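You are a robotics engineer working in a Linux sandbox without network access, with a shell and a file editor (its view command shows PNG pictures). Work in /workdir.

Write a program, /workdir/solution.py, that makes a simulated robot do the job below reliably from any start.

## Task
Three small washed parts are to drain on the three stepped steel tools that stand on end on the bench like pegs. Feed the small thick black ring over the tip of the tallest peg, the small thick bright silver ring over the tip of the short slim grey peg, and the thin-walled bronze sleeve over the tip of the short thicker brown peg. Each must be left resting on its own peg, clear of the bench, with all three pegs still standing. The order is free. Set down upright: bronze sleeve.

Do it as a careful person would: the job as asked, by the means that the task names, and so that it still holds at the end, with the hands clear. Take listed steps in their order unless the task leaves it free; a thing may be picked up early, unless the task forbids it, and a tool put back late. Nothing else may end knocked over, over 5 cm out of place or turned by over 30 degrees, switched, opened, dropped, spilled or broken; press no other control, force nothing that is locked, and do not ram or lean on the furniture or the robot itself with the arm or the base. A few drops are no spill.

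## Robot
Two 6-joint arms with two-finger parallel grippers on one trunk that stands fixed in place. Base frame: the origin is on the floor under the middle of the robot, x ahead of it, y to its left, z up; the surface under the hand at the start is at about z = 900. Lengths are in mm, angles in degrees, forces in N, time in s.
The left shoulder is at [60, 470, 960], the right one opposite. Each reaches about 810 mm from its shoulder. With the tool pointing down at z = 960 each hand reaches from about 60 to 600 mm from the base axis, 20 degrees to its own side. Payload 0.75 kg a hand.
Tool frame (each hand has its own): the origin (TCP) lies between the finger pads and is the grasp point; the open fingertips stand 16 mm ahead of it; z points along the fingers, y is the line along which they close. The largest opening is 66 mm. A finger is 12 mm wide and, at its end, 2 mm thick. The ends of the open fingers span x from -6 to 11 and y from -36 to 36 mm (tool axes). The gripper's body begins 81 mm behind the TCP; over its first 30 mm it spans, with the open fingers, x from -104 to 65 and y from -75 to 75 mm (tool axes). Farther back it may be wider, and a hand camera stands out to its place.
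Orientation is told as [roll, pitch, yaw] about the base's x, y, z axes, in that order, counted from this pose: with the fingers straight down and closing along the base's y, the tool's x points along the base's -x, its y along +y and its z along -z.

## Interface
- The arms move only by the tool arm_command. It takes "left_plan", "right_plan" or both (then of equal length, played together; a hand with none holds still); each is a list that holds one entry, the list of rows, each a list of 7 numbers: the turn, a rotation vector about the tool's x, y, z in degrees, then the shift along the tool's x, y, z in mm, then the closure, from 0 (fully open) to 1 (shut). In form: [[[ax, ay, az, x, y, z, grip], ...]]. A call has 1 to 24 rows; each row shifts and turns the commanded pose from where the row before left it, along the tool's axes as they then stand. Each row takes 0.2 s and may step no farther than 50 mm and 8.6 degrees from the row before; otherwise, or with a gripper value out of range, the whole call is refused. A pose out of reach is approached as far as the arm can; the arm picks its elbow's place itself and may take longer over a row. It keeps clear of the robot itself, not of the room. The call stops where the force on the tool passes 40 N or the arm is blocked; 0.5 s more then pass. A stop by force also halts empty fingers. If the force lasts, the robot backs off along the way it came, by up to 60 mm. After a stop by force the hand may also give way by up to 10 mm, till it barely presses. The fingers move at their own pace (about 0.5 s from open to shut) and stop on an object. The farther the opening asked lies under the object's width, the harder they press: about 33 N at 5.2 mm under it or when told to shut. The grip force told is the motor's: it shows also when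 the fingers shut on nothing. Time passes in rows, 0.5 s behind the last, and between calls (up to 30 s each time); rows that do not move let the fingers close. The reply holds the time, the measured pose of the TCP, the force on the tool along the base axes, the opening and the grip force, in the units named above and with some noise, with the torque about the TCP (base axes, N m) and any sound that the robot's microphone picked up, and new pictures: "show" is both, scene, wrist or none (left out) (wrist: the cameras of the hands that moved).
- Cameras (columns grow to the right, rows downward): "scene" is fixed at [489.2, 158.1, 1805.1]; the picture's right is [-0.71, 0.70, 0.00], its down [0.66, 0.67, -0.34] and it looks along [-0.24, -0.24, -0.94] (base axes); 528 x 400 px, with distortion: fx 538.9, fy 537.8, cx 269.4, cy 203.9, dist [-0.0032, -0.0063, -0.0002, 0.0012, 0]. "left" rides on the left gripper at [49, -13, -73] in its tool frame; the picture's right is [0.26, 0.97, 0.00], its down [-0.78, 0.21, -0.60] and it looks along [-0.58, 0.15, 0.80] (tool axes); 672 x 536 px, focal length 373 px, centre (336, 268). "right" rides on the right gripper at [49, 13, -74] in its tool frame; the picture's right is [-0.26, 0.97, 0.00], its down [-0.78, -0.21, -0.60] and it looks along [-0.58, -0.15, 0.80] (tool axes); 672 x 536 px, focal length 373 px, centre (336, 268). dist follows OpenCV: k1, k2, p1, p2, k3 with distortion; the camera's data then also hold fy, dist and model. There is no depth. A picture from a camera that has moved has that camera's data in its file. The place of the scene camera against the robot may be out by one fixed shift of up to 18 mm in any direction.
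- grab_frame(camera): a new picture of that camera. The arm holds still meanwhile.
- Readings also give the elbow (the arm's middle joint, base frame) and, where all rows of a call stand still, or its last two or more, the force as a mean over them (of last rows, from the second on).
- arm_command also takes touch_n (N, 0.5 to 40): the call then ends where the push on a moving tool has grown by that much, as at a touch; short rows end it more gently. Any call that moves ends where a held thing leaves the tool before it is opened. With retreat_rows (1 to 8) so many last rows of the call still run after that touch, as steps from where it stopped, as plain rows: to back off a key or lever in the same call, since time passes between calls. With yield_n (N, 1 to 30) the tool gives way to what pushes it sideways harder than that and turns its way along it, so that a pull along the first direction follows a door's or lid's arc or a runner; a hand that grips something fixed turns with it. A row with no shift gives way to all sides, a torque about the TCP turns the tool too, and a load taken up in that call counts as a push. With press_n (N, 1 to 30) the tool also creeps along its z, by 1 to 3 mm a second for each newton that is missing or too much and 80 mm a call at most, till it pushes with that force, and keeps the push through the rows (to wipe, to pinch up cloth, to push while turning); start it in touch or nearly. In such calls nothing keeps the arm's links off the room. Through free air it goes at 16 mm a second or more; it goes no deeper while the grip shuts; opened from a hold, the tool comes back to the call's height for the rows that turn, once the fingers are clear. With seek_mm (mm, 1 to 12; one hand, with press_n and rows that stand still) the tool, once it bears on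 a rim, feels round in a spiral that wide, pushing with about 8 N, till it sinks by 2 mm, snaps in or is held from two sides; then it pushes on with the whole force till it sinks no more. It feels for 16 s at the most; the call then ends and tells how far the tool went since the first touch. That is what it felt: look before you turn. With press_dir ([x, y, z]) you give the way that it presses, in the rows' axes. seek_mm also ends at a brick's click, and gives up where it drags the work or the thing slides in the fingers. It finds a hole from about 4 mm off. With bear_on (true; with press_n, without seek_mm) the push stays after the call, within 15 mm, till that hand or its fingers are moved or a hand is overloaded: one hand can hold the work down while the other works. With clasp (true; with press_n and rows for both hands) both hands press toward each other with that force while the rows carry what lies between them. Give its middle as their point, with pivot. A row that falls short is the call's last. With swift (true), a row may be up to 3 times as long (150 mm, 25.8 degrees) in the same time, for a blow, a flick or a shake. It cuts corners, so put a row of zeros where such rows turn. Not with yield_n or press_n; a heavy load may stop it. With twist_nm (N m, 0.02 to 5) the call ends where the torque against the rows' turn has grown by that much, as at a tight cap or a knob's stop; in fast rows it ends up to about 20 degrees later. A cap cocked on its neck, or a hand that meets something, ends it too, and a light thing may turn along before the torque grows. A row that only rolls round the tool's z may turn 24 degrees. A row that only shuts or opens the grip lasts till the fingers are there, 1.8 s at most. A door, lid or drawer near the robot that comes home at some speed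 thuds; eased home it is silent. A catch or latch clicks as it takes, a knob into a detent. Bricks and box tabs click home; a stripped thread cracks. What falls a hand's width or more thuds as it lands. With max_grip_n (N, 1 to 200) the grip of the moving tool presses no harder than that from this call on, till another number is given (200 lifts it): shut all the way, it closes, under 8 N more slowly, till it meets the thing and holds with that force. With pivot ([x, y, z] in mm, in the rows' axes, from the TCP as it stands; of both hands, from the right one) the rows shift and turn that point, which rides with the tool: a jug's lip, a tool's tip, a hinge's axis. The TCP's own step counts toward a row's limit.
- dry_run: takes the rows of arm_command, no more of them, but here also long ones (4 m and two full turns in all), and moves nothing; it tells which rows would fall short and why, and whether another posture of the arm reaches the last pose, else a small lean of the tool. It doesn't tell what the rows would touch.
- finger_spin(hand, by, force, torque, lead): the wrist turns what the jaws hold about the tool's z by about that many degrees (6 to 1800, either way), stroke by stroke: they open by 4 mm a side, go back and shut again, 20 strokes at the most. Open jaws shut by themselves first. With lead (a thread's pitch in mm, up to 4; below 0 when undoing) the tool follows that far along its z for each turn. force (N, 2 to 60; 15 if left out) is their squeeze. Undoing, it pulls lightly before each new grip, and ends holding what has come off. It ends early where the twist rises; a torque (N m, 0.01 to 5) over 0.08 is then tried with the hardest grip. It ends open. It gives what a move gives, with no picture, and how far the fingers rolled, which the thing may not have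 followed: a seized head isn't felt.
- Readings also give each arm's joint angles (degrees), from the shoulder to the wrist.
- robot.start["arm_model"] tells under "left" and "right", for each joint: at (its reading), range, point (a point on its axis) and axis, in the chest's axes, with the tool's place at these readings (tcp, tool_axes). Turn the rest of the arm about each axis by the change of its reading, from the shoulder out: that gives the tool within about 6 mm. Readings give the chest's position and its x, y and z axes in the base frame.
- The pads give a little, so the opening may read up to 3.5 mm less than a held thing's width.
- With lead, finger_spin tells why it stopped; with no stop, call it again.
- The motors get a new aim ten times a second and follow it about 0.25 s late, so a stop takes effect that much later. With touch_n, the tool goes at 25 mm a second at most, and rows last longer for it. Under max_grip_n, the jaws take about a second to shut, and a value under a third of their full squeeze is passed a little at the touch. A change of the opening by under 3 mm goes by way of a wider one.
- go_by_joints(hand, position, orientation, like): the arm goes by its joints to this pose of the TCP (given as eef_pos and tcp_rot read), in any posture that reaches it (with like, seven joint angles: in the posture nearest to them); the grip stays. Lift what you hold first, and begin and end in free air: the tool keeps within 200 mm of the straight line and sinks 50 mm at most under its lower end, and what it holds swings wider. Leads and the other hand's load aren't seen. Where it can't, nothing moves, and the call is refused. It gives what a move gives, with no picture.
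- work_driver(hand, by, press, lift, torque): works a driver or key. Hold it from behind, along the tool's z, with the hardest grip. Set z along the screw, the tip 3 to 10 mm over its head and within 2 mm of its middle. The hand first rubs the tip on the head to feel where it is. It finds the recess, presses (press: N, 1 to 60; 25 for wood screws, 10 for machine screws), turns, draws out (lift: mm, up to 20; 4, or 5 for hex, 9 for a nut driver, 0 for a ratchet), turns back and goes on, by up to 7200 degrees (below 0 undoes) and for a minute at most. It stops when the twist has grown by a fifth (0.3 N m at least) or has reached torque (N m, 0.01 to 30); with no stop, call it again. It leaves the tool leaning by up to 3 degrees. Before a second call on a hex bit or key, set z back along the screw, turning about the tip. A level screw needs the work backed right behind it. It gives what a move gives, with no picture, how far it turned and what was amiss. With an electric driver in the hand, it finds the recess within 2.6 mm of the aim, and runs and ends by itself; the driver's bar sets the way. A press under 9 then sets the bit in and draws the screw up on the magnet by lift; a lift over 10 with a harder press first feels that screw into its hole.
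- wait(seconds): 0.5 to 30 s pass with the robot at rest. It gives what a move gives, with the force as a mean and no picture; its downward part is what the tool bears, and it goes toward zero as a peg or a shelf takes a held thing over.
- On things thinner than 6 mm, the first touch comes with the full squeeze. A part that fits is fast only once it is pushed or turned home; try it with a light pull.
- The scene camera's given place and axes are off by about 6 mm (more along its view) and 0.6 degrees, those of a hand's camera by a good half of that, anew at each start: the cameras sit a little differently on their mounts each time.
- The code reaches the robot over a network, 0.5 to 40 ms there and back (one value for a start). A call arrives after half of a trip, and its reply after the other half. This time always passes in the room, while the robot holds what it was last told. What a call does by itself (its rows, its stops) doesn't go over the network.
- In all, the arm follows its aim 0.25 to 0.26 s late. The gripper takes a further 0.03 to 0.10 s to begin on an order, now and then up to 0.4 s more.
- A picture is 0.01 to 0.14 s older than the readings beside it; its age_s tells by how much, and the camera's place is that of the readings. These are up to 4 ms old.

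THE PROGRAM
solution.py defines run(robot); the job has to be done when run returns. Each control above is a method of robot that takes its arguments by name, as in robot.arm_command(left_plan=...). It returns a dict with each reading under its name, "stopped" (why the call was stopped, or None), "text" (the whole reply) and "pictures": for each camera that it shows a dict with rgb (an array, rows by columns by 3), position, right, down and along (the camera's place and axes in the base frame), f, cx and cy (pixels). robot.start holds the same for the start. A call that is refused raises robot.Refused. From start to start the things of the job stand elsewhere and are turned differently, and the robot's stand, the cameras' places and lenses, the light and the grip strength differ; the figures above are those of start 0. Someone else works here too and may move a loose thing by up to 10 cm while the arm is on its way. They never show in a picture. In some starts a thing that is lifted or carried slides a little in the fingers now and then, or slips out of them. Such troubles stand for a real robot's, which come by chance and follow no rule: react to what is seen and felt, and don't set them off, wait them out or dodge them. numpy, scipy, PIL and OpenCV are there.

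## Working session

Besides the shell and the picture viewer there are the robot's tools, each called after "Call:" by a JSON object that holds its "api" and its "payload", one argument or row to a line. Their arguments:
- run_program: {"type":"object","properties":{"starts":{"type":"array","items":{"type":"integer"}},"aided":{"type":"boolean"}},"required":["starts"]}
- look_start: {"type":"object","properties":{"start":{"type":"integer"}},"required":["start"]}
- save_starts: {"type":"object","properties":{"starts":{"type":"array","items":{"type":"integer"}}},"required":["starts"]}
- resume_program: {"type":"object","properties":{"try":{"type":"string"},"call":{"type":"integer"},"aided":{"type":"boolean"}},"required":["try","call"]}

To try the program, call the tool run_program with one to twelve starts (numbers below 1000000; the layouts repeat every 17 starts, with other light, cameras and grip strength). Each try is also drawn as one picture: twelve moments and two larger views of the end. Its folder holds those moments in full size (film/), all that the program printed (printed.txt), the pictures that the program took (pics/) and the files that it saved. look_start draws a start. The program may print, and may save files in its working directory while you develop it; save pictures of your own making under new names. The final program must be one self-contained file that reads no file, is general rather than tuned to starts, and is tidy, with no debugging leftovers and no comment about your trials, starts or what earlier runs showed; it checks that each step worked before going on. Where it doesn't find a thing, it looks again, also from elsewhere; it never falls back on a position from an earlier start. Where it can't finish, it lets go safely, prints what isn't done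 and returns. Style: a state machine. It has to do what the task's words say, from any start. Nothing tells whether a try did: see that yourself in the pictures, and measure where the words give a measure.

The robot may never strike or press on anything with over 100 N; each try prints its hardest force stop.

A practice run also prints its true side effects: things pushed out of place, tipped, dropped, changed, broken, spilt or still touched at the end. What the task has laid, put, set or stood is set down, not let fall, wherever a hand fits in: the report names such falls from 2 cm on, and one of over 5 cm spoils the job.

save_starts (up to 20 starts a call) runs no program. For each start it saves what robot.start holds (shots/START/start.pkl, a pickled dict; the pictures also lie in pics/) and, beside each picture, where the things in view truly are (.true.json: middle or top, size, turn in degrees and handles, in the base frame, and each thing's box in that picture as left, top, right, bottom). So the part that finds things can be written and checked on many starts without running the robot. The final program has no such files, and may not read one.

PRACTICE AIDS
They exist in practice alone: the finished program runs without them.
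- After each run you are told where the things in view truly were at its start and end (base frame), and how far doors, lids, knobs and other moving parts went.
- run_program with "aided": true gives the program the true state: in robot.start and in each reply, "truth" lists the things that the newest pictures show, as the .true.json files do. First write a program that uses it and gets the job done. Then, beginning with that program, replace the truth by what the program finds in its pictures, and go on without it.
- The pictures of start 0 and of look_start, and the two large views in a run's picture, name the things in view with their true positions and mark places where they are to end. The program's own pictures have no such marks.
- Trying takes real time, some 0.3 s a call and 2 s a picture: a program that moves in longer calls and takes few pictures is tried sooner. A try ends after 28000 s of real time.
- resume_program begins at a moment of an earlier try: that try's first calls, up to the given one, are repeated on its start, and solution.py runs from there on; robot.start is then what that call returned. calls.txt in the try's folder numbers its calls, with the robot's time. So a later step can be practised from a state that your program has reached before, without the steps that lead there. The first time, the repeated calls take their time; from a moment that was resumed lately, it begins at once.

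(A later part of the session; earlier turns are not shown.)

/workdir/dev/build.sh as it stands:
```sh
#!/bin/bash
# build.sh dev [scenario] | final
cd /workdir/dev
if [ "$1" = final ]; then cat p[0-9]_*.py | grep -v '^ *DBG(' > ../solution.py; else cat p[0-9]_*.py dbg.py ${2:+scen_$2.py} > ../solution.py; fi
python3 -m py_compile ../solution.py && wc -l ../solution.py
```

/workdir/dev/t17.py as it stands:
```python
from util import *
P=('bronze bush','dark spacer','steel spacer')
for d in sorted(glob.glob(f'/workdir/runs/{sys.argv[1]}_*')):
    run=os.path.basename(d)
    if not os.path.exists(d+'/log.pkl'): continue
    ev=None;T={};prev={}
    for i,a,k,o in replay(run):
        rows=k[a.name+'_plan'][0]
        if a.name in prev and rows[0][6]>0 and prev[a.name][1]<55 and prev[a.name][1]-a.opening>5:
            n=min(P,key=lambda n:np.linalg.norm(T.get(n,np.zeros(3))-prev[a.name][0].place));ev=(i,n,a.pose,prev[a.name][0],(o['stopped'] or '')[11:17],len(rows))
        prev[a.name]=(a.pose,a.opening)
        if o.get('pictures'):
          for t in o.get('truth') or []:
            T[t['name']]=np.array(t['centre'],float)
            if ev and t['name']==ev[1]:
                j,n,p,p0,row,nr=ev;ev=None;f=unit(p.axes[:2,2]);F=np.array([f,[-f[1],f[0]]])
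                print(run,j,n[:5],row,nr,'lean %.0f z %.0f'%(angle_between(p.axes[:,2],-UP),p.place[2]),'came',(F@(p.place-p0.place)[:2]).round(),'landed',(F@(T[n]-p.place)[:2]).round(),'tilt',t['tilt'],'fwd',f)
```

Call:
{"api": "run_program", "payload": {
  "starts": [53,35,57,58,59,60,61,62,63,64,65,66],
  "aided": true
}}

```text
start 53: the program ran to its end; ended at 199 s after 145 calls; force stops 0; side effects: none; picture: runs/019_start53/film.png
truly, at the start (base frame, mm): dark spacer middle [286.0, -120.0, 913.0], turned -62.0 degrees; stepped mandrel middle [353.0, -11.0, 980.0], turned -43.0 degrees; steel spacer middle [451.0, -246.0, 914.0], turned -87.0 degrees; puller collet middle [415.0, -160.0, 945.0], turned 35.0 degrees; bronze bush middle [283.0, -364.0, 922.0], turned 169.0 degrees; bush driver middle [367.0, -465.0, 946.0], turned -73.0 degrees; red shop rag middle [346.0, 471.0, 901.0], its own corners [[247.0, 560.0, 901.0], [257.0, 378.0, 901.0], [442.0, 390.0, 902.0], [430.0, 572.0, 901.0]], 92% lying open; gauge needle middle [602.0, 367.0, 1063.0], turned to -0.0 degrees (shut 0.0, open 270.0); oil seal middle [530.0, 480.0, 926.0], slid to 0.0 (shut 0.0, open 8.0); inspection cover middle [350.0, 260.0, 904.0], turned -90.0 degrees; seal carrier middle [530.0, 480.0, 912.0], turned -90.0 degrees; pliers handle middle [491.0, -263.0, 906.0], turned to -0.0 degrees (shut 0.0, open 14.0); wire brush middle [330.0, 770.0, 920.0], turned -90.0 degrees; circlip pliers middle [521.0, -281.0, 905.0], turned -90.0 degrees; gauge lifter middle [630.0, 341.0, 1011.0], slid to -0.0 (shut 0.0, open 20.0); press ram middle [680.0, 580.0, 1148.0], slid to 0.0 (shut 0.0, open 85.0)
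truly, at the end (base frame, mm): dark spacer middle [354.0, -11.0, 1023.0], turned -76.0 degrees; stepped mandrel middle [353.0, -11.0, 980.0], turned -43.0 degrees; steel spacer middle [415.0, -160.0, 975.0], turned -97.0 degrees; puller collet middle [415.0, -160.0, 945.0], turned 35.0 degrees; bronze bush middle [368.0, -466.0, 994.0], turned -175.0 degrees; bush driver middle [367.0, -465.0, 946.0], turned -73.0 degrees; bolted input shaft middle [634.0, -635.0, 1112.0], turned to 0.0 degrees (shut 0.0, open 360.0)
truly, parts that move: gauge needle turns from 0 (shut) to 270 (open) degrees: -0 at the start, -0 to -0 on the way, -0 at the end; oil seal slides from 0 (shut) to 8 (open) mm: 0 at the start, 0 to 0 on the way, 0 at the end; pliers handle turns from 0 (shut) to 14 (open) degrees: -0 at the start, -0 to -0 on the way, -0 at the end; gauge lifter slides from 0 (shut) to 20 (open) mm: -0 at the start, -0 to -0 on the way, -0 at the end; press ram slides from 0 (shut) to 85 (open) mm: 0 at the start, 0 to 0 on the way, 0 at the end; bolted input shaft turns from 0 (shut) to 360 (open) degrees: 0 at the start, 0 to 0 on the way, 0 at the end; hosed input shaft turns from 0 (shut) to 360 (open) degrees: -0 at the start, -0 to -0 on the way, -0 at the end
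real 190 cpu 20

start 35: the program ran to its end; ended at 256 s after 167 calls; force stops 0; side effects: none; picture: runs/019_start35/film.png
truly, at the start (base frame, mm): dark spacer middle [341.0, 176.0, 913.0], turned 133.0 degrees; stepped mandrel middle [497.0, 7.0, 980.0], turned 176.0 degrees; steel spacer middle [302.0, 7.0, 914.0], turned -119.0 degrees; puller collet middle [396.0, 1.0, 945.0], turned -2.0 degrees; bronze bush middle [369.0, -175.0, 922.0], turned 170.0 degrees; bush driver middle [429.0, -103.0, 946.0], turned 123.0 degrees; red shop rag middle [396.0, 521.0, 901.0], its own corners [[298.0, 610.0, 901.0], [307.0, 428.0, 901.0], [492.0, 440.0, 902.0], [480.0, 622.0, 901.0]], 92% lying open; inspection cover middle [400.0, 310.0, 904.0], turned -90.0 degrees; gauge needle middle [652.0, 417.0, 1063.0], turned to -0.0 degrees (shut 0.0, open 270.0); oil seal middle [580.0, 530.0, 926.0], slid to 0.0 (shut 0.0, open 8.0); seal carrier middle [580.0, 530.0, 912.0], turned -90.0 degrees; pliers handle middle [541.0, -213.0, 906.0], turned to -0.0 degrees (shut 0.0, open 14.0); wire brush middle [380.0, 820.0, 920.0], turned -90.0 degrees; circlip pliers middle [571.0, -231.0, 905.0], turned -90.0 degrees; gauge lifter middle [680.0, 391.0, 1011.0], slid to -0.0 (shut 0.0, open 20.0)
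truly, at the end (base frame, mm): dark spacer middle [497.0, 7.0, 1023.0], turned -161.0 degrees; stepped mandrel middle [497.0, 7.0, 980.0], turned 176.0 degrees; steel spacer middle [396.0, 1.0, 975.0], turned -121.0 degrees; puller collet middle [396.0, 1.0, 945.0], turned -2.0 degrees; bronze bush middle [429.0, -102.0, 994.0], turned 162.0 degrees; bush driver middle [429.0, -103.0, 946.0], turned 123.0 degrees; red shop rag middle [396.0, 521.0, 901.0], its own corners [[298.0, 610.0, 901.0], [307.0, 428.0, 901.0], [492.0, 440.0, 902.0], [480.0, 622.0, 901.0]], 92% lying open; inspection cover middle [400.0, 310.0, 904.0], turned -90.0 degrees; bolted input shaft middle [684.0, -585.0, 1112.0], turned to 0.0 degrees (shut 0.0, open 360.0)
truly, parts that move: gauge needle turns from 0 (shut) to 270 (open) degrees: -0 at the start, -0 to -0 on the way, -0 at the end; oil seal slides from 0 (shut) to 8 (open) mm: 0 at the start, 0 to 0 on the way, 0 at the end; pliers handle turns from 0 (shut) to 14 (open) degrees: -0 at the start, -0 to -0 on the way, -0 at the end; gauge lifter slides from 0 (shut) to 20 (open) mm: -0 at the start, -0 to -0 on the way, -0 at the end; bolted input shaft turns from 0 (shut) to 360 (open) degrees: 0 at the start, 0 to 0 on the way, 0 at the end; hosed input shaft turns from 0 (shut) to 360 (open) degrees: -0 at the start, -0 to -0 on the way, -0 at the end
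real 242 cpu 28

start 57: the program ran to its end; ended at 220 s after 158 calls; force stops 0; side effects: none; picture: runs/019_start57/film.png
truly, at the start (base frame, mm): dark spacer middle [329.0, 136.0, 913.0], turned -28.0 degrees; stepped mandrel middle [520.0, 29.0, 980.0], turned -173.0 degrees; steel spacer middle [334.0, 55.0, 914.0], turned 27.0 degrees; puller collet middle [495.0, -66.0, 945.0], turned 75.0 degrees; bronze bush middle [319.0, -72.0, 922.0], turned -168.0 degrees; bush driver middle [487.0, -155.0, 946.0], turned 80.0 degrees; inspection cover middle [400.0, 260.0, 904.0], turned -90.0 degrees; pliers handle middle [541.0, -262.0, 906.0], turned to -0.0 degrees (shut 0.0, open 14.0); circlip pliers middle [571.0, -281.0, 905.0], turned -90.0 degrees; cap nut middle [643.0, -402.0, 904.0], turned -90.0 degrees; washer middle [640.0, -388.0, 901.0], turned -90.0 degrees; neutral switch middle [639.0, -346.0, 910.0], turned -135.0 degrees; breather middle [642.0, -367.0, 907.0], turned 37.0 degrees; soak pan middle [615.0, 185.0, 925.0], turned -90.0 degrees; nut middle [656.0, -391.0, 903.0], turned -80.0 degrees
truly, at the end (base frame, mm): dark spacer middle [520.0, 27.0, 1023.0], turned 26.0 degrees; stepped mandrel middle [520.0, 29.0, 980.0], turned -173.0 degrees; steel spacer middle [495.0, -65.0, 975.0], turned 26.0 degrees; puller collet middle [495.0, -66.0, 945.0], turned 75.0 degrees; bronze bush middle [488.0, -155.0, 994.0], turned -170.0 degrees; bush driver middle [487.0, -155.0, 946.0], turned 80.0 degrees; red shop rag middle [396.0, 471.0, 901.0], its own corners [[297.0, 560.0, 901.0], [307.0, 378.0, 901.0], [492.0, 390.0, 902.0], [480.0, 572.0, 901.0]], 92% lying open; wire brush middle [380.0,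 770.0, 920.0], turned -90.0 degrees; inspection cover middle [400.0, 260.0, 904.0], turned -90.0 degrees; oil seal middle [580.0, 480.0, 926.0], slid to 0.0 (shut 0.0, open 8.0)
truly, parts that move: pliers handle turns from 0 (shut) to 14 (open) degrees: -0 at the start, -0 to -0 on the way, -0 at the end; oil seal slides from 0 (shut) to 8 (open) mm: 0 at the start, 0 to 0 on the way, 0 at the end; gauge needle turns from 0 (shut) to 270 (open) degrees: -0 at the start, -0 to -0 on the way, -0 at the end; gauge lifter slides from 0 (shut) to 20 (open) mm: -0 at the start, -0 to -0 on the way, -0 at the end; hosed input shaft turns from 0 (shut) to 360 (open) degrees: -0 at the start, -0 to -0 on the way, -0 at the end
real 216 cpu 30

start 58: the program ran to its end; ended at 217 s after 163 calls; force stops 0; side effects: none; picture: runs/019_start58/film.png
truly, at the start (base frame, mm): dark spacer middle [265.0, 252.0, 913.0], turned -105.0 degrees; stepped mandrel middle [397.0, 239.0, 980.0], turned -91.0 degrees; steel spacer middle [411.0, 23.0, 914.0], turned -82.0 degrees; puller collet middle [407.0, 97.0, 945.0], turned 106.0 degrees; bronze bush middle [370.0, -253.0, 922.0], turned 70.0 degrees; bush driver middle [298.0, -209.0, 946.0], turned 71.0 degrees; bolted input shaft middle [635.0, -484.0, 1112.0], turned to 0.0 degrees (shut 0.0, open 360.0); inspection cover middle [350.0, 410.0, 904.0], turned -90.0 degrees; soak pan middle [565.0, 335.0, 925.0], turned -90.0 degrees
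truly, at the end (base frame, mm): dark spacer middle [398.0, 239.0, 1023.0], turned 174.0 degrees; stepped mandrel middle [397.0, 239.0, 980.0], turned -91.0 degrees; steel spacer middle [407.0, 98.0, 975.0], turned -97.0 degrees; puller collet middle [407.0, 97.0, 945.0], turned 106.0 degrees; bronze bush middle [298.0, -208.0, 994.0], turned 13.0 degrees; bush driver middle [298.0, -209.0, 946.0], turned 71.0 degrees; inspection cover middle [350.0, 410.0, 904.0], turned -90.0 degrees; red shop rag middle [346.0, 621.0, 901.0], its own corners [[247.0, 710.0, 901.0], [257.0, 528.0, 901.0], [442.0, 540.0, 902.0], [430.0, 722.0, 901.0]], 92% lying open; bolted input shaft middle [635.0, -484.0, 1112.0], turned to 0.0 degrees (shut 0.0, open 360.0); gauge lifter middle [630.0, 491.0, 1011.0], slid to -0.0 (shut 0.0, open 20.0); oil seal middle [530.0, 630.0, 926.0], slid to 0.0 (shut 0.0, open 8.0); seal carrier middle [530.0, 630.0, 912.0], turned -90.0 degrees
truly, parts that move: bolted input shaft turns from 0 (shut) to 360 (open) degrees: 0 at the start, 0 to 0 on the way, 0 at the end; gauge lifter slides from 0 (shut) to 20 (open) mm: -0 at the start, -0 to -0 on the way, -0 at the end; oil seal slides from 0 (shut) to 8 (open) mm: 0 at the start, 0 to 0 on the way, 0 at the end; gauge needle turns from 0 (shut) to 270 (open) degrees: -0 at the start, -0 to -0 on the way, -0 at the end; pliers handle turns from 0 (shut) to 14 (open) degrees: -0 at the start, -0 to -0 on the way, -0 at the end; hosed input shaft turns from 0 (shut) to 360 (open) degrees: -0 at the start, -0 to -0 on the way, -0 at the end
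real 207 cpu 22

start 59: the program ran to its end; ended at 245 s after 182 calls; force stops 0; side effects: none; picture: runs/019_start59/film.png
truly, at the start (base frame, mm): dark spacer middle [433.0, 202.0, 913.0], turned -144.0 degrees; stepped mandrel middle [309.0, 40.0, 980.0], turned 148.0 degrees; steel spacer middle [389.0, -175.0, 914.0], turned -90.0 degrees; puller collet middle [460.0, -57.0, 945.0], turned 20.0 degrees; bronze bush middle [452.0, -160.0, 922.0], turned -23.0 degrees; bush driver middle [360.0, -247.0, 946.0], turned -153.0 degrees; red shop rag middle [396.0, 571.0, 901.0], its own corners [[297.0, 660.0, 901.0], [307.0, 478.0, 901.0], [492.0, 490.0, 902.0], [480.0, 672.0, 901.0]], 92% lying open; inspection cover middle [400.0, 360.0, 904.0], turned -90.0 degrees; pliers handle middle [541.0, -162.0, 906.0], turned to -0.0 degrees (shut 0.0, open 14.0); gauge needle middle [652.0, 467.0, 1063.0], turned to -0.0 degrees (shut 0.0, open 270.0); circlip pliers middle [571.0, -181.0, 905.0], turned -90.0 degrees; oil seal middle [580.0, 580.0, 926.0], slid to 0.0 (shut 0.0, open 8.0); seal carrier middle [580.0, 580.0, 912.0], turned -90.0 degrees; gauge lifter middle [680.0, 441.0, 1011.0], slid to -0.0 (shut 0.0, open 20.0); neutral switch middle [639.0, -246.0, 910.0], turned -135.0 degrees; breather middle [642.0, -267.0, 907.0], turned 37.0 degrees
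truly, at the end (base frame, mm): dark spacer middle [309.0, 40.0, 1023.0], turned -171.0 degrees; stepped mandrel middle [309.0, 40.0, 980.0], turned 148.0 degrees; steel spacer middle [461.0, -58.0, 975.0], turned -15.0 degrees; puller collet middle [460.0, -57.0, 945.0], turned 20.0 degrees; bronze bush middle [359.0, -249.0, 994.0], turned 10.0 degrees; bush driver middle [360.0, -247.0, 946.0], turned -153.0 degrees; inspection cover middle [400.0, 360.0, 904.0], turned -90.0 degrees; bolted input shaft middle [685.0, -534.0, 1112.0], turned to 0.0 degrees (shut 0.0, open 360.0)
truly, parts that move: pliers handle turns from 0 (shut) to 14 (open) degrees: -0 at the start, -0 to -0 on the way, -0 at the end; gauge needle turns from 0 (shut) to 270 (open) degrees: -0 at the start, -0 to -0 on the way, -0 at the end; oil seal slides from 0 (shut) to 8 (open) mm: 0 at the start, 0 to 0 on the way, 0 at the end; gauge lifter slides from 0 (shut) to 20 (open) mm: -0 at the start, -0 to -0 on the way, -0 at the end; bolted input shaft turns from 0 (shut) to 360 (open) degrees: 0 at the start, 0 to 0 on the way, 0 at the end
real 232 cpu 25

start 60: the program ran to its end; ended at 240 s after 171 calls; force stops 0; side effects: none; picture: runs/019_start60/film.png
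truly, at the start (base frame, mm): dark spacer middle [490.0, 156.0, 913.0], turned 113.0 degrees; stepped mandrel middle [496.0, 38.0, 980.0], turned 8.0 degrees; steel spacer middle [447.0, -88.0, 914.0], turned -156.0 degrees; puller collet middle [581.0, -36.0, 945.0], turned 110.0 degrees; bronze bush middle [457.0, -315.0, 922.0], turned 138.0 degrees; bush driver middle [563.0, -217.0, 946.0], turned -21.0 degrees; red shop rag middle [496.0, 471.0, 901.0], its own corners [[397.0, 560.0, 901.0], [407.0, 377.0, 901.0], [592.0, 390.0, 902.0], [580.0, 572.0, 901.0]], 92% lying open; inspection cover middle [500.0, 260.0, 904.0], turned -90.0 degrees; wire brush middle [480.0, 770.0, 920.0], turned -90.0 degrees
truly, at the end (base frame, mm): dark spacer middle [496.0, 38.0, 1023.0], turned 124.0 degrees; stepped mandrel middle [496.0, 38.0, 980.0], turned 8.0 degrees; steel spacer middle [582.0, -35.0, 975.0], turned 180.0 degrees; puller collet middle [581.0, -36.0, 945.0], turned 110.0 degrees; bronze bush middle [562.0, -217.0, 994.0], turned 142.0 degrees; bush driver middle [563.0, -217.0, 946.0], turned -21.0 degrees; red shop rag middle [496.0, 471.0, 901.0], its own corners [[397.0, 560.0, 901.0], [407.0, 377.0, 901.0], [592.0, 390.0, 902.0], [580.0, 572.0, 901.0]], 92% lying open
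truly, parts that move: pliers handle turns from 0 (shut) to 14 (open) degrees: -0 at the start, -0 to -0 on the way, -0 at the end; oil seal slides from 0 (shut) to 8 (open) mm: 0 at the start, 0 to 0 on the way, 0 at the end; hosed input shaft turns from 0 (shut) to 360 (open) degrees: -0 at the start, -0 to -0 on the way, -0 at the end
real 238 cpu 32

start 61: the program ran to its end; ended at 229 s after 158 calls; force stops 0; side effects: none; picture: runs/019_start61/film.png
truly, at the start (base frame, mm): dark spacer middle [380.0, 93.0, 913.0], turned 2.0 degrees; stepped mandrel middle [430.0, 7.0, 980.0], turned 23.0 degrees; steel spacer middle [351.0, -111.0, 914.0], turned 80.0 degrees; puller collet middle [451.0, -107.0, 945.0], turned 107.0 degrees; bronze bush middle [256.0, -182.0, 922.0], turned -41.0 degrees; bush driver middle [341.0, -187.0, 946.0], turned -24.0 degrees; red shop rag middle [346.0, 571.0, 901.0], its own corners [[247.0, 660.0, 901.0], [257.0, 478.0, 901.0], [442.0, 490.0, 902.0], [430.0, 672.0, 901.0]], 92% lying open; inspection cover middle [350.0, 360.0, 904.0], turned -90.0 degrees; gauge needle middle [602.0, 467.0, 1063.0], turned to -0.0 degrees (shut 0.0, open 270.0); pliers handle middle [491.0, -162.0, 906.0], turned to -0.0 degrees (shut 0.0, open 14.0); oil seal middle [530.0, 580.0, 926.0], slid to 0.0 (shut 0.0, open 8.0); circlip pliers middle [521.0, -181.0, 905.0], turned -90.0 degrees; seal carrier middle [530.0, 580.0, 912.0], turned -90.0 degrees; gauge lifter middle [630.0, 441.0, 1011.0], slid to -0.0 (shut 0.0, open 20.0); neutral switch middle [589.0, -246.0, 910.0], turned -135.0 degrees; breather middle [592.0, -267.0, 907.0], turned 37.0 degrees
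truly, at the end (base frame, mm): dark spacer middle [430.0, 6.0, 1023.0], turned 17.0 degrees; stepped mandrel middle [430.0, 7.0, 980.0], turned 23.0 degrees; steel spacer middle [451.0, -107.0, 975.0], turned 163.0 degrees; puller collet middle [451.0, -107.0, 945.0], turned 107.0 degrees; bronze bush middle [342.0, -187.0, 994.0], turned 8.0 degrees; bush driver middle [341.0, -187.0, 946.0], turned -24.0 degrees; bolted input shaft middle [635.0, -534.0, 1112.0], turned to 0.0 degrees (shut 0.0, open 360.0)
truly, parts that move: gauge needle turns from 0 (shut) to 270 (open) degrees: -0 at the start, -0 to -0 on the way, -0 at the end; pliers handle turns from 0 (shut) to 14 (open) degrees: -0 at the start, -0 to -0 on the way, -0 at the end; oil seal slides from 0 (shut) to 8 (open) mm: 0 at the start, 0 to 0 on the way, 0 at the end; gauge lifter slides from 0 (shut) to 20 (open) mm: -0 at the start, -0 to -0 on the way, -0 at the end; press ram slides from 0 (shut) to 85 (open) mm: 0 at the start, 0 to 0 on the way, 0 at the end; bolted input shaft turns from 0 (shut) to 360 (open) degrees: 0 at the start, 0 to 0 on the way, 0 at the end; hosed input shaft turns from 0 (shut) to 360 (open) degrees: -0 at the start, -0 to -0 on the way, -0 at the end
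Interrupted in 'carry': stopped in row 8 (right hand): the held thing left the tool; the commanded pose is now the measured one
real 222 cpu 29

start 62: the program ran to its end; ended at 253 s after 167 calls; force stops 0; side effects: none; picture: runs/019_start62/film.png
truly, at the start (base frame, mm): dark spacer middle [480.0, 252.0, 913.0], turned -175.0 degrees; stepped mandrel middle [438.0, 97.0, 980.0], turned -114.0 degrees; steel spacer middle [306.0, 38.0, 914.0], turned -144.0 degrees; puller collet middle [505.0, 32.0, 945.0], turned -111.0 degrees; bronze bush middle [329.0, -150.0, 922.0], turned -114.0 degrees; bush driver middle [394.0, -262.0, 946.0], turned 115.0 degrees; inspection cover middle [400.0, 360.0, 904.0], turned -90.0 degrees; pliers handle middle [541.0, -162.0, 906.0], turned to -0.0 degrees (shut 0.0, open 14.0); circlip pliers middle [571.0, -181.0, 905.0], turned -90.0 degrees
truly, at the end (base frame, mm): dark spacer middle [438.0, 97.0, 1023.0], turned 164.0 degrees; stepped mandrel middle [438.0, 97.0, 980.0], turned -114.0 degrees; steel spacer middle [505.0, 31.0, 975.0], turned -102.0 degrees; puller collet middle [505.0, 32.0, 945.0], turned -111.0 degrees; bronze bush middle [393.0, -261.0, 994.0], turned -128.0 degrees; bush driver middle [394.0, -262.0, 946.0], turned 115.0 degrees; red shop rag middle [396.0, 571.0, 901.0], its own corners [[297.0, 660.0, 901.0], [307.0, 478.0, 901.0], [492.0, 490.0, 902.0], [480.0, 672.0, 901.0]], 92% lying open; inspection cover middle [400.0, 360.0, 904.0], turned -90.0 degrees; bolted input shaft middle [685.0, -534.0, 1112.0], turned to 0.0 degrees (shut 0.0, open 360.0)
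truly, parts that move: pliers handle turns from 0 (shut) to 14 (open) degrees: -0 at the start, -0 to -0 on the way, -0 at the end; bolted input shaft turns from 0 (shut) to 360 (open) degrees: 0 at the start, 0 to 0 on the way, 0 at the end; gauge needle turns from 0 (shut) to 270 (open) degrees: -0 at the start, -0 to -0 on the way, -0 at the end; oil seal slides from 0 (shut) to 8 (open) mm: 0 at the start, 0 to 0 on the way, 0 at the end; gauge lifter slides from 0 (shut) to 20 (open) mm: -0 at the start, -0 to -0 on the way, -0 at the end; hosed input shaft turns from 0 (shut) to 360 (open) degrees: -0 at the start, -0 to -0 on the way, -0 at the end
real 236 cpu 28

start 63: the program ran to its end; ended at 199 s after 148 calls; force stops 0; side effects: none; picture: runs/019_start63/film.png
truly, at the start (base frame, mm): dark spacer middle [373.0, 158.0, 913.0], turned 5.0 degrees; stepped mandrel middle [345.0, -81.0, 980.0], turned -44.0 degrees; steel spacer middle [295.0, -178.0, 914.0], turned 14.0 degrees; puller collet middle [497.0, -163.0, 945.0], turned 23.0 degrees; bronze bush middle [314.0, -273.0, 922.0], turned -83.0 degrees; bush driver middle [449.0, -298.0, 946.0], turned 25.0 degrees; red shop rag middle [396.0, 471.0, 901.0], its own corners [[297.0, 560.0, 901.0], [307.0, 378.0, 901.0], [492.0, 390.0, 902.0], [480.0, 572.0, 901.0]], 92% lying open; pliers handle middle [541.0, -263.0, 906.0], turned to -0.0 degrees (shut 0.0, open 14.0); inspection cover middle [400.0, 260.0, 904.0], turned -90.0 degrees; oil seal middle [580.0, 480.0, 926.0], slid to 0.0 (shut 0.0, open 8.0); wire brush middle [380.0, 770.0, 920.0], turned -90.0 degrees; circlip pliers middle [571.0, -281.0, 905.0], turned -90.0 degrees; gauge needle middle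 [652.0, 367.0, 1063.0], turned to -0.0 degrees (shut 0.0, open 270.0); seal carrier middle [580.0, 480.0, 912.0], turned -90.0 degrees; neutral switch middle [639.0, -347.0, 910.0], turned -135.0 degrees; gauge lifter middle [680.0, 341.0, 1011.0], slid to -0.0 (shut 0.0, open 20.0)
truly, at the end (base frame, mm): dark spacer middle [344.0, -81.0, 1023.0], turned 28.0 degrees; stepped mandrel middle [345.0, -81.0, 980.0], turned -44.0 degrees; steel spacer middle [497.0, -162.0, 975.0], turned -40.0 degrees; puller collet middle [497.0, -163.0, 945.0], turned 23.0 degrees; bronze bush middle [448.0, -299.0, 994.0], turned -169.0 degrees; bush driver middle [449.0, -298.0, 946.0], turned 25.0 degrees; inspection cover middle [400.0, 260.0, 904.0], turned -90.0 degrees
truly, parts that move: pliers handle turns from 0 (shut) to 14 (open) degrees: -0 at the start, -0 to -0 on the way, -0 at the end; oil seal slides from 0 (shut) to 8 (open) mm: 0 at the start, 0 to 0 on the way, 0 at the end; gauge needle turns from 0 (shut) to 270 (open) degrees: -0 at the start, -0 to -0 on the way, -0 at the end; gauge lifter slides from 0 (shut) to 20 (open) mm: -0 at the start, -0 to -0 on the way, -0 at the end; press ram slides from 0 (shut) to 85 (open) mm: 0 at the start, 0 to 0 on the way, 0 at the end
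real 190 cpu 20

start 64: the program ran to its end; ended at 218 s after 157 calls; force stops 0; side effects: none; picture: runs/019_start64/film.png
truly, at the start (base frame, mm): dark spacer middle [337.0, 272.0, 913.0], turned 136.0 degrees; stepped mandrel middle [316.0, 165.0, 980.0], turned 28.0 degrees; steel spacer middle [413.0, 49.0, 914.0], turned -127.0 degrees; puller collet middle [413.0, -31.0, 945.0], turned -84.0 degrees; bronze bush middle [264.0, -193.0, 922.0], turned 73.0 degrees; bush driver middle [408.0, -129.0, 946.0], turned 131.0 degrees; pliers handle middle [491.0, -13.0, 906.0], turned to -0.0 degrees (shut 0.0, open 14.0); circlip pliers middle [521.0, -31.0, 905.0], turned -90.0 degrees; neutral switch middle [589.0, -97.0, 910.0], turned -135.0 degrees; breather middle [592.0, -117.0, 907.0], turned 37.0 degrees; washer middle [590.0, -138.0, 901.0], turned -90.0 degrees; cap nut middle [593.0, -152.0, 904.0], turned -90.0 degrees; nut middle [606.0, -141.0, 903.0], turned -80.0 degrees
truly, at the end (base frame, mm): dark spacer middle [317.0, 165.0, 1023.0], turned 155.0 degrees; stepped mandrel middle [316.0, 165.0, 980.0], turned 28.0 degrees; steel spacer middle [413.0, -32.0, 975.0], turned -72.0 degrees; puller collet middle [413.0, -31.0, 945.0], turned -84.0 degrees; bronze bush middle [408.0, -128.0, 994.0], turned 120.0 degrees; bush driver middle [408.0, -129.0, 946.0], turned 131.0 degrees; bolted input shaft middle [635.0, -385.0, 1112.0], turned to 0.0 degrees (shut 0.0, open 360.0); soak pan middle [565.0, 435.0, 925.0], turned -90.0 degrees
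truly, parts that move: pliers handle turns from 0 (shut) to 14 (open) degrees: -0 at the start, -0 to -0 on the way, -0 at the end; bolted input shaft turns from 0 (shut) to 360 (open) degrees: 0 at the start, 0 to 0 on the way, 0 at the end; gauge lifter slides from 0 (shut) to 20 (open) mm: -0 at the start, -0 to -0 on the way, -0 at the end; gauge needle turns from 0 (shut) to 270 (open) degrees: -0 at the start, -0 to -0 on the way, -0 at the end; hosed input shaft turns from 0 (shut) to 360 (open) degrees: -0 at the start, -0 to -0 on the way, -0 at the end
real 214 cpu 23

start 65: the program ran to its end; ended at 244 s after 172 calls; force stops 0; side effects: none; picture: runs/019_start65/film.png
truly, at the start (base frame, mm): dark spacer middle [367.0, 73.0, 913.0], turned -97.0 degrees; stepped mandrel middle [303.0, 80.0, 980.0], turned 35.0 degrees; steel spacer middle [247.0, -46.0, 914.0], turned -77.0 degrees; puller collet middle [320.0, 6.0, 945.0], turned 17.0 degrees; bronze bush middle [250.0, -316.0, 922.0], turned -82.0 degrees; bush driver middle [276.0, -162.0, 946.0], turned 43.0 degrees; red shop rag middle [346.0, 521.0, 901.0], its own corners [[247.0, 610.0, 901.0], [257.0, 428.0, 901.0], [442.0, 440.0, 902.0], [430.0, 622.0, 901.0]], 92% lying open; inspection cover middle [350.0, 310.0, 904.0], turned -90.0 degrees; gauge needle middle [602.0, 417.0, 1063.0], turned to -0.0 degrees (shut 0.0, open 270.0); pliers handle middle [491.0, -212.0, 906.0], turned to -0.0 degrees (shut 0.0, open 14.0); oil seal middle [530.0, 530.0, 926.0], slid to 0.0 (shut 0.0, open 8.0); circlip pliers middle [521.0, -231.0, 905.0], turned -90.0 degrees; seal carrier middle [530.0, 530.0, 912.0], turned -90.0 degrees; gauge lifter middle [630.0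, 391.0, 1011.0], slid to -0.0 (shut 0.0, open 20.0); neutral switch middle [589.0, -296.0, 910.0], turned -135.0 degrees; wire brush middle [330.0, 820.0, 920.0], turned -90.0 degrees
truly, at the end (base frame, mm): dark spacer middle [303.0, 80.0, 1023.0], turned -24.0 degrees; stepped mandrel middle [303.0, 80.0, 980.0], turned 35.0 degrees; steel spacer middle [319.0, 7.0, 975.0], turned -51.0 degrees; puller collet middle [320.0, 6.0, 945.0], turned 17.0 degrees; bronze bush middle [276.0, -161.0, 994.0], turned 35.0 degrees; bush driver middle [276.0, -162.0, 946.0], turned 42.0 degrees; red shop rag middle [346.0, 521.0, 901.0], its own corners [[247.0, 610.0, 901.0], [257.0, 428.0, 901.0], [442.0, 440.0, 902.0], [430.0, 622.0, 901.0]], 92% lying open; inspection cover middle [350.0, 310.0, 904.0], turned -90.0 degrees; bolted input shaft middle [635.0, -584.0, 1112.0], turned to 0.0 degrees (shut 0.0, open 360.0); oil seal middle [530.0, 530.0, 926.0], slid to 0.0 (shut 0.0, open 8.0); seal carrier middle [530.0, 530.0, 912.0], turned -90.0 degrees; gauge lifter middle [630.0, 391.0, 1011.0], slid to -0.0 (shut 0.0, open 20.0)
truly, parts that move: gauge needle turns from 0 (shut) to 270 (open) degrees: -0 at the start, -0 to -0 on the way, -0 at the end; pliers handle turns from 0 (shut) to 14 (open) degrees: -0 at the start, -0 to -0 on the way, -0 at the end; oil seal slides from 0 (shut) to 8 (open) mm: 0 at the start, 0 to 0 on the way, 0 at the end; gauge lifter slides from 0 (shut) to 20 (open) mm: -0 at the start, -0 to -0 on the way, -0 at the end; press ram slides from 0 (shut) to 85 (open) mm: 0 at the start, 0 to 0 on the way, 0 at the end; bolted input shaft turns from 0 (shut) to 360 (open) degrees: 0 at the start, 0 to 0 on the way, 0 at the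 end; hosed input shaft turns from 0 (shut) to 360 (open) degrees: -0 at the start, -0 to -0 on the way, -0 at the end
Interrupted in 'lift': the fingers have lost their load
real 226 cpu 26

start 66: the program ran to its end; ended at 229 s after 160 calls; force stops 0; side effects: none; picture: runs/019_start66/film.png
truly, at the start (base frame, mm): dark spacer middle [407.0, 154.0, 913.0], turned 172.0 degrees; stepped mandrel middle [341.0, 66.0, 980.0], turned 8.0 degrees; steel spacer middle [329.0, -129.0, 914.0], turned -71.0 degrees; puller collet middle [503.0, 14.0, 945.0], turned 157.0 degrees; bronze bush middle [357.0, -259.0, 922.0], turned 148.0 degrees; bush driver middle [484.0, -196.0, 946.0], turned -10.0 degrees; red shop rag middle [396.0, 521.0, 901.0], its own corners [[297.0, 610.0, 901.0], [307.0, 428.0, 901.0], [492.0, 440.0, 902.0], [480.0, 622.0, 901.0]], 92% lying open; inspection cover middle [400.0, 310.0, 904.0], turned -90.0 degrees; pliers handle middle [541.0, -212.0, 906.0], turned to -0.0 degrees (shut 0.0, open 14.0); gauge needle middle [652.0, 417.0, 1063.0], turned to -0.0 degrees (shut 0.0, open 270.0); oil seal middle [580.0, 530.0, 926.0], slid to 0.0 (shut 0.0, open 8.0); circlip pliers middle [571.0, -231.0, 905.0], turned -90.0 degrees; seal carrier middle [580.0, 530.0, 912.0], turned -90.0 degrees; wire brush middle [380.0, 820.0, 920.0], turned -90.0 degrees; gauge lifter middle [680.0, 391.0, 1011.0], slid to -0.0 (shut 0.0, open 20.0); neutral switch middle [639.0, -296.0, 910.0], turned -135.0 degrees
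truly, at the end (base frame, mm): dark spacer middle [341.0, 67.0, 1023.0], turned -166.0 degrees; stepped mandrel middle [341.0, 66.0, 980.0], turned 8.0 degrees; steel spacer middle [503.0, 14.0, 975.0], turned -64.0 degrees; puller collet middle [503.0, 14.0, 945.0], turned 157.0 degrees; bronze bush middle [485.0, -196.0, 994.0], turned 101.0 degrees; bush driver middle [484.0, -196.0, 946.0], turned -10.0 degrees; red shop rag middle [396.0, 521.0, 901.0], its own corners [[297.0, 610.0, 901.0], [307.0, 428.0, 901.0], [492.0, 440.0, 902.0], [480.0, 622.0, 901.0]], 92% lying open; inspection cover middle [400.0, 310.0, 904.0], turned -90.0 degrees; oil seal middle [580.0, 530.0, 926.0], slid to 0.0 (shut 0.0, open 8.0)
truly, parts that move: pliers handle turns from 0 (shut) to 14 (open) degrees: -0 at the start, -0 to -0 on the way, -0 at the end; gauge needle turns from 0 (shut) to 270 (open) degrees: -0 at the start, -0 to -0 on the way, -0 at the end; oil seal slides from 0 (shut) to 8 (open) mm: 0 at the start, 0 to 0 on the way, 0 at the end; gauge lifter slides from 0 (shut) to 20 (open) mm: -0 at the start, -0 to -0 on the way, -0 at the end; bolted input shaft turns from 0 (shut) to 360 (open) degrees: 0 at the start, 0 to 0 on the way, 0 at the end; hosed input shaft turns from 0 (shut) to 360 (open) degrees: -0 at the start, -0 to -0 on the way, -0 at the end
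real 217 cpu 23
```

```bash
cd /workdir/dev; ./rep.sh 019; cp ../solution.py good_019.py.txt
```

```text
== 019_start35
MISS(silver 0.89 560 0.34)@13 adopt(bronze 0.76 410,-168 )@13 adopt(brown 0.7 467,-104 )@13 
  13 bronze sleeve right 0.0 28 True 
  15 silver ring left 0.2 32 True arr(22,3) [entry 0.5 on 1.0 end -30.0 pegtilt 0 held 0.74] 
  56 bronze sleeve right 1.1 28 True MISS(bronze 1.0 157 0.12)@62 survey@62 adopt(bronze 0.92 326,-84 )@64 
  69 bronze sleeve right 2.0 28 True arr(28,5) [entry 1.0 on 1.0 end -21.1 pegtilt 0 held 0.79] 
  109 black ring left 5.1 48 True arr(28,5) [entry 0.6 on 1.6 end -50.1 pegtilt 0 held 0.68] survey@161
== 019_start53

  13 silver ring right 0.1 28 True arr(27,2) [entry 0.5 on 1.1 end -30.3 pegtilt 0 held 0.83] 
  49 black ring left 1.0 36 True MISS(bronze 0.54 394 0.34)@53 arr(24,2) [entry 0.5 on 1.6 end -49.2 pegtilt 0 held 0.66] 
  100 bronze sleeve right 4.1 28 True arr(29,3) [entry 0.8 on 0.9 end -20.6 pegtilt 0 held 0.81] survey@138
== 019_start57

  10 bronze sleeve right 0.0 28 True MISS(bronze 1.0 145 0.16)@15 survey@15 adopt(bronze 0.96 396,-72 )@17 
  19 silver ring right 1.0 32 True arr(28,4) [entry 0.9 on 0.9 end -30.6 pegtilt 0 held 0.81] 
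  67 bronze sleeve right 1.0 28 True arr(26,6) [entry 0.6 on 1.5 end -20.7 pegtilt 0 held 0.72] 
  105 black ring left 4.7 48 True arr(24,3) [entry 0.9 on 1.5 end -49.1 pegtilt 0 held 0.59] survey@152
== 019_start58

  13 bronze sleeve right 1.2 24 True arr(30,3) [entry 0.6 on 0.6 end -20.1 pegtilt 0 held 0.79] 
  50 black ring left 2.0 28 True arr(35,4) [entry 0.6 on 0.9 end -49.8 pegtilt 0 held 0.63] 
  101 silver ring right 3.8 48 True arr(21,1) back_off@132 arr(23,1) [entry 0.9 on 1.3 end -31.7 pegtilt 0 held 0.62] survey@155
== 019_start59

  17 black ring left 0.0 28 True arr(21,0) [entry 0.9 on 1.0 end -50.2 pegtilt 0 held 0.67] 
  68 bronze sleeve right 0.3 28 True arr(26,1) [entry 0.8 on 1.1 end -20.4 pegtilt 0 held 0.7] 
  104 silver ring right 5.6 32 True lower@119 
  131 silver ring right 2.2 32 True arr(23,4) [entry 0.7 on 2.1 end -28.8 pegtilt 0 held 0.77] survey@175
== 019_start60

  17 bronze sleeve right 0.2 28 True arr(37,3) [entry 0.7 on 1.4 end -19.6 pegtilt 0 held 0.64] 
  53 black ring left 3.1 44 True arr(25,4) [entry 0.9 on 1.2 end -49.1 pegtilt 0 held 0.63] 
  107 silver ring right 4.9 48 True arr(40,4) back_off@137 arr(28,3) [entry 2.1 on 2.1 end -30.8 pegtilt 2 held 0.55] survey@165
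== 019_start61

  15 bronze sleeve right 1.0 24 True REPLY(row 8 held thing left) recover@28 survey@29 adopt(bronze 1.01 244,-187 )@32 
  35 black ring left 1.5 40 True arr(30,3) [entry 1.3 on 1.7 end -50.3 pegtilt 0 held 0.66] 
  75 bronze sleeve right 2.1 24 True arr(29,3) [entry 1.4 on 1.4 end -21.4 pegtilt 0 held 0.79] 
  113 silver ring right 6.3 28 True arr(28,4) [entry 1.5 on 1.8 end -29.3 pegtilt 0 held 0.81] survey@155
== 019_start62

  17 bronze sleeve right 0.1 28 True arr(24,2) [entry 0.6 on 0.6 end -21.0 pegtilt 0 held 0.73] 
  52 black ring left 0.2 32 True arr(35,1) [entry 1.0 on 1.0 end -49.8 pegtilt 0 held 0.63] 
  101 silver ring right 5.5 48 True MISS(silver 1.0 148 0.18)@107 survey@107 MISS(tall 0.67 386 0.49)@109 adopt(silver 0.84 315,-46 )@109 
  114 silver ring right 6.6 48 True arr(39,6) [entry 0.9 on 0.9 end -28.7 pegtilt 0 held 0.75] survey@157
== 019_start63

  15 silver ring right 0.7 24 True arr(27,4) [entry 0.8 on 1.4 end -30.2 pegtilt 0 held 0.79] 
  56 bronze sleeve right 1.5 28 True arr(30,4) [entry 0.7 on 0.8 end -20.6 pegtilt 0 held 0.72] 
  95 black ring left 4.0 48 True arr(20,2) [entry 0.9 on 2.2 end -49.2 pegtilt 0 held 0.65] survey@142
== 019_start64

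  10 black ring left 1.1 24 True MISS(black 1.0 154 0.13)@14 survey@14 adopt(black 0.88 387,313 )@16 
  21 bronze sleeve right 1.1 24 True arr(28,5) [entry 1.1 on 2.3 end -20.9 pegtilt 0 held 0.68] 
  61 black ring left 1.9 24 True arr(37,3) [entry 0.6 on 1.3 end -48.9 pegtilt 0 held 0.69] 
  111 silver ring left 2.0 40 True arr(25,2) [entry 0.5 on 1.4 end -31.4 pegtilt 0 held 0.75] survey@152
== 019_start65

  15 silver ring right 0.2 28 True arr(24,4) [entry 0.5 on 1.1 end -29.9 pegtilt 0 held 0.81] 
  52 bronze sleeve right 3.5 28 True recover@64 survey@65 adopt(bronze 0.89 245,-320 )@67 
  73 bronze sleeve right 4.5 28 True arr(31,4) [entry 1.2 on 1.2 end -20.8 pegtilt 0 held 0.81] 
  113 black ring left 7.3 40 True arr(29,2) [entry 0.6 on 1.1 end -50.3 pegtilt 0 held 0.64] survey@164
== 019_start66

  13 black ring left 0.0 28 True MISS(black 1.0 149 0.1)@18 survey@18 adopt(black 0.83 452,70 )@20 
  25 bronze sleeve right 0.7 24 True arr(26,3) [entry 0.7 on 0.7 end -21.7 pegtilt 0 held 0.75] 
  61 black ring left 1.7 32 True arr(27,1) [entry 0.3 on 1.1 end -50.5 pegtilt 0 held 0.7] 
  111 silver ring left 2.5 44 True arr(23,2) [entry 0.9 on 1.0 end -29.9 pegtilt 0 held 0.7] survey@152
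```

```bash
cd /workdir/dev; awk '$1>=120 && $1<=150' ../runs/019_start60/dbg.txt | cut -c1-110 | grep -v STATE; echo; awk '$1>=116 && $1<=133' ../runs/019_start58/dbg.txt | cut -c1-110| grep -v STATE; python3 t24.py 018 019 | tail -20
```

```text
121    TRUE steel spacer gap 40.0 [3. 0.] tilt 0 0
121 held 0.64 0.75 [21.1  1.1 15.3] [-41.8  -0.  -39.2]
121 absorb grey peg False 0.92 0.09 [ 0.8 -1.6  0.3  0.   0.1] 0.1
121 offset 39.8 [3.9 0.3] [-0.4 -0.2]
121 offset 39.8 [3.9 0.3] [-0.4 -0.2]
122 offset 33.6 [2.7 0. ] [-0.6 -0.3]
123 offset 26.7 [ 1.3 -0.7] [-1.  -0.3]
124 offset 22.1 [0.  0.2] [-1.5  0. ]
125 offset 17.6 [-0.3  0.7] [-1.5  0.2]
126 offset 14.0 [-0.7  0.8] [-1.6  0.2]
127    TRUE steel spacer gap 14.0 [-1.  0.] tilt 2 0
127 held 0.65 0.75 [20.7  1.1 15.6] [-41.7   0.  -39.3]
127 absorb grey peg False 0.65 0.17 [-0.4 -0.3  1.4  0.3 -0. ] 2.0
127 offset 13.2 [-1.1  0.3] [-1.8  0.1]
127 offset 13.2 [-1.1  0.3] [-1.8  0.1]
128 offset 10.2 [ 0.4 -1. ] [-1.3 -0.3]
129 offset 5.3 [ 0.3 -0.8] [-1.3 -0.4]
130    TRUE steel spacer gap 6.0 [ 0. -1.] tilt 1 0
130 held 0.68 0.75 [20.8  0.9 15.1] [-41.8  -0.1 -39.2]
130 absorb grey peg False 0.77 0.14 [-0.3 -0.4  0.3  0.  -0.1] 0.2
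130 offset 5.0 [ 0.4 -0.6] [-1.2 -0.3]
130 offset 5.0 [ 0.4 -0.6] [-1.2 -0.3]
131 offset 5.0 [-0.2  0.2] [-1.3 -0.2]
132 offset 1.9 [-0.1  0.7] [-1.4  0. ]
133 offset -0.9 [-1.7  1.3] [-1.7 -0.1]
134 offset -1.1 [-1.2 -0.3] [-1.7 -0.6]
135    TRUE steel spacer gap -1.0 [-1.  0.] tilt 0 2
135 held 0.66 0.75 [21.2  0.9 15. ] [-42.6  -0.3 -38.3]
135 absorb grey peg False 0.62 0.18 [-0.7  2.5 -0.7 -0.7  0.8] 14.6
135 offset -0.8 [-0.4  0.7] [-0.2 -0.2]
135 offset -0.8 [-0.4  0.7] [-0.2 -0.2]
136 offset -1.1 [-0.6  0.6] [-0.3 -0.4]
137 offset -1.4 [-0.8  0.3] [-0.5 -0.6]
137 offset -1.4 [-0.8  0.3] [-0.5 -0.6]
139    TRUE steel spacer gap 28.0 [3. 0.] tilt 2 0
139 held 0.62 0.75 [21.5  1.  14.9] [-43.6  -0.2 -37.1]
139 absorb grey peg False 0.83 0.17 [ 0.9 -1.  -0.6 -0.   0.3] 0.3
139 offset 28.4 [3.1 1.3] [1.6 1. ]
141    TRUE steel spacer gap 23.0 [-1. -2.] tilt 0 0
141 held 0.62 0.75 [21.3  1.1 15. ] [-43.6  -0.3 -37.1]
141 absorb grey peg False 0.78 0.18 [-0.3 -0.4  0.1  0.1 -0. ] 0.2
141 offset 22.5 [-0.9 -2.2] [ 0.3 -0.1]
141 offset 22.5 [-0.9 -2.2] [ 0.3 -0.1]
142 offset 20.0 [-0.9 -1.3] [0.3 0.2]
143 offset 19.4 [-0.4 -1. ] [0.4 0.3]
144 offset 16.2 [ 0.1 -0.8] [0.5 0.4]
145    TRUE steel spacer gap 17.0 [ 0. -1.] tilt 1 0
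145 held 0.55 0.75 [21.2  1.2 14.8] [-43.7  -0.2 -37.1]
145 absorb grey peg False 0.8 0.18 [-0.3  0.1  0.1  0.  -0. ] 0.2
145 offset 16.2 [ 0.2 -0.7] [0.5 0.5]
145 offset 16.2 [ 0.2 -0.7] [0.5 0.5]
146 offset 15.1 [-0.3  0.4] [0.4 0.8]
147 offset 9.7 [-0.1  0.5] [0.4 0.8]
148 offset 6.5 [-0.3  0.6] [0.3 0.8]
149 offset 5.9 [-0.4  0.2] [0.2 0.7]
150    TRUE steel spacer gap 6.0 [-1.  0.] tilt 1 0
150 held 0.6 0.75 [21.7  0.9 14.7] [-43.7  -0.  -37.1]
150 absorb grey peg False 0.74 0.13 [ 0.  -0.3  0.1  0.  -0.2] 0.3
150 offset 5.4 [-0.2  0.6] [0.  0.9]
150 offset 5.4 [-0.2  0.6] [0.  0.9]

116 held 0.74 0.73 [20.1  0.1 16.3] [-42.9  -0.3 -38. ]
118    TRUE steel spacer gap 21.0 [0. 0.] tilt 1 0
118 held 0.72 0.73 [20.2  0.1 16.2] [-43.2  -0.4 -37.7]
118 absorb grey peg False 0.78 0.34 [ 0.7 -1.6  0.1 -0.3 -0.2] 0.2
118 offset 20.9 [0.8 1.2] [1.2 1.7]
120    TRUE steel spacer gap 15.0 [-1. -2.] tilt 0 0
120 held 0.71 0.74 [20.2 -0.3 16.5] [-43.2  -0.2 -37.7]
120 absorb grey peg False 0.68 0.32 [ 0.2 -0.2  0.5 -0.  -0.3] 1.3
120 offset 14.6 [-1.  -1.5] [0.2 0.8]
122    TRUE steel spacer gap 28.0 [0. 0.] tilt 1 0
122 held 0.66 0.74 [20.6  0.1 16.7] [-44.6  -0.7 -36. ]
122 absorb grey peg False 0.8 0.26 [-0.3 -0.3  0.3  0.1 -0. ] 0.1
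122 offset 26.3 [0.4 0.1] [1.4 1.7]
124    TRUE steel spacer gap 28.0 [1. 0.] tilt 3 0
124 held 0.67 0.74 [20.8 -0.4 16.4] [-44.6  -1.  -35.9]
124 absorb grey peg False 0.79 0.25 [ 0.1 -0.5 -0.   0.   0. ] 0.5
124 offset 28.3 [ 1.3 -0.3] [ 0.8 -0.3]
124 offset 28.3 [ 1.3 -0.3] [ 0.8 -0.3]
125 offset 26.5 [-0.3  0.2] [ 0.1 -0.2]
126 offset 24.0 [ 1.6 -0.5] [ 0.3 -0.2]
127 offset 20.9 [ 1.4 -0.6] [ 0.1 -0.4]
128 offset 19.7 [ 0.9 -0.5] [-0.1 -0.4]
129 offset 15.0 [0.5 0.3] [-0.5 -0.3]
130    TRUE steel spacer gap 15.0 [1. 1.] tilt 4 0
130 held 0.64 0.74 [20.5  0.4 16.5] [-44.6  -0.9 -36. ]
130 absorb grey peg False 0.71 0.3 [-0.2  0.5 -0.1 -0.1 -0.3] 0.9
130 offset 15.2 [0.8 0.2] [-0.5 -0.3]
130 offset 15.2 [0.8 0.2] [-0.5 -0.3]
131 offset 4.6 [-1.  -0.4] [-0.8  0.4]
132    TRUE steel spacer gap 3.0 [-1.  0.] tilt 3 0
132 held 0.64 0.74 [20.6  0.1 16.7] [-44.5  -0.8 -36. ]
132 absorb grey peg False 0.66 0.28 [-0.2 -0.4 -0.  -0.2 -0.3] 0.3
132 offset 3.3 [-1.5 -0.2] [-0.9  0.5]
132 offset 3.3 [-1.5 -0.2] [-0.9  0.5]
black ring 18 tau deg -0.07 low fwd 0.05 sd 0.68 gap 0.36 at rim 0.07 corr fwd/gap 0.57
    true tilt 0 2 [ 0.13  0.6   0.21 34.27] 0.09
    true tilt 1 10 [ 0.15  0.51  1.32 36.3 ] 0.83
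    true tilt 2 5 [-0.18 -0.02  1.74 40.41] 0.38
    true tilt 3 0 [nan nan nan nan] nan
silver ring 20 tau deg -0.08 low fwd -0.31 sd 0.44 gap 0.35 at rim -0.28 corr fwd/gap -0.12
    true tilt 0 4 [-0.11  0.65  0.62 28.3 ] 0.4
    true tilt 1 13 [-0.43  0.44  0.94 34.75] 0.42
    true tilt 2 3 [-0.3  -0.23  1.64 25.74] 0.28
    true tilt 3 1 [ 0.42 -0.3   1.03 51.33] 0.0
bronze sleeve 19 tau deg -0.69 low fwd -0.23 sd 0.51 gap 0.58 at rim 0.10 corr fwd/gap 0.61
    true tilt 0 5 [-0.25  0.48  0.18 23.48] 0.39
    true tilt 1 12 [-0.21  0.62  0.87 27.11] 0.56
    true tilt 2 0 [nan nan nan nan] nan
    true tilt 3 0 [nan nan nan nan] nan/workdir/dev/t24.py:25: RuntimeWarning: Mean of empty slice.
  for t in range(4): M=L[np.minimum(L[:,3],3)==t];print('    true tilt',t,len(M),M[:,[1,2,4,5]].mean(0),M[:,1].std().round(2))
numpy/_core/_methods.py:136: RuntimeWarning: invalid value encountered in divide
  ret = um.true_divide(
numpy/_core/_methods.py:222: RuntimeWarning: Degrees of freedom <= 0 for slice
  ret = _var(a, axis=axis, dtype=dtype, out=out, ddof=ddof,
numpy/_core/_methods.py:180: RuntimeWarning: invalid value encountered in divide
  arrmean = um.true_divide(arrmean, div, out=arrmean,
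numpy/_core/_methods.py:214: RuntimeWarning: invalid value encountered in scalar divide
  ret = ret.dtype.type(ret / rcount)
```

```bash
cd /workdir/dev; cat scen_lay.py; python3 t17.py 01[5-9] 2>&1 | tail -25 | cut -c1-200
```

```text
_laid=set();_carry=Job.carry
def carry(s):
    if s.plan.name in _laid: return _carry(s)
    _laid.add(s.plan.name)
    rng=np.random.default_rng(int(abs(s.plan.body.foot[1])));pts=cloud(s.obstacles())
    h=tipped(s.held,68 if s.plan.name in SHADE else 55);lean=np.degrees(np.arctan2(-h.axis[0],-h.axis[2]))
    for _ in range(300):
        spot=np.r_[s.plan.body.foot[:2]+rng.uniform([0,-30],[40,30]),BENCH+14]
        p=holding_upright(h,leaning(rng.uniform(0,360),lean),spot)
        if awkwardness(s.arm,[p,p.shifted(40*UP)],pts)<3:
            DBG('LAY',s.plan.name,spot,lean)
            s.travel(p.shifted(35*UP));s.steer(p.shifted(4*UP));s.arm.let_go();s.arm.move(s.arm.aim.shifted(50*UP))
            return s.recover
    return _carry(s)
Job.carry=carry;_CAP=1500
015_start15 117 dark   7 lean 25 z 959 came [12. 19.] landed [-3. -9.] tilt 0 fwd [ 0.6 -0.8]
015_start15 180 dark   5 lean 26 z 959 came [-3. -0.] landed [-2. -3.] tilt 0 fwd [ 0.78 -0.63]
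015_start23 101 dark  row 1  1 lean 48 z 958 came [0. 0.] landed [ 11. -10.] tilt 0 fwd [-0.18 -0.98]
015_start23 164 dark  row 14 23 lean 48 z 1064 came [ 67. 114.] landed [12.  5.] tilt 0 fwd [ 0.7  -0.71]
016_start35 145 dark   5 lean 48 z 954 came [-1. -1.] landed [ 7. -1.] tilt 0 fwd [-0.26 -0.97]
016_start36 29 steel row 11 13 lean 29 z 1055 came [ 7. 43.] landed [-72.   6.] tilt 180 fwd [0.73 0.69]
017_start44 122 dark   5 lean 43 z 965 came [-3. -0.] landed [ 1. -8.] tilt 0 fwd [ 0.33 -0.94]
017_start44 185 dark  row 1  1 lean 43 z 964 came [-0. -1.] landed [ 5. -7.] tilt 0 fwd [ 0.31 -0.95]
017_start47 113 steel  5 lean 35 z 953 came [-0. -2.] landed [-6.  4.] tilt 0 fwd [-0.37 -0.93]
017_start48 102 dark   5 lean 42 z 968 came [-12.  15.] landed [  5. -11.] tilt 0 fwd [-0.66 -0.75]
018_start51 77 steel  4 lean 33 z 959 came [-3.  1.] landed [-8.  3.] tilt 0 fwd [0.47 0.88]
019_start61 28 bronz row 8  19 lean 26 z 989 came [33. 56.] landed [-46. -73.] tilt 0 fwd [0.93 0.38]
019_start65 64 bronz  5 lean 26 z 969 came [ 0. -2.] landed [10.  5.] tilt 0 fwd [ 0.45 -0.89]
```

```bash
cd /workdir/dev; ./build.sh dev lay
```

```text
1592 ../solution.py
```

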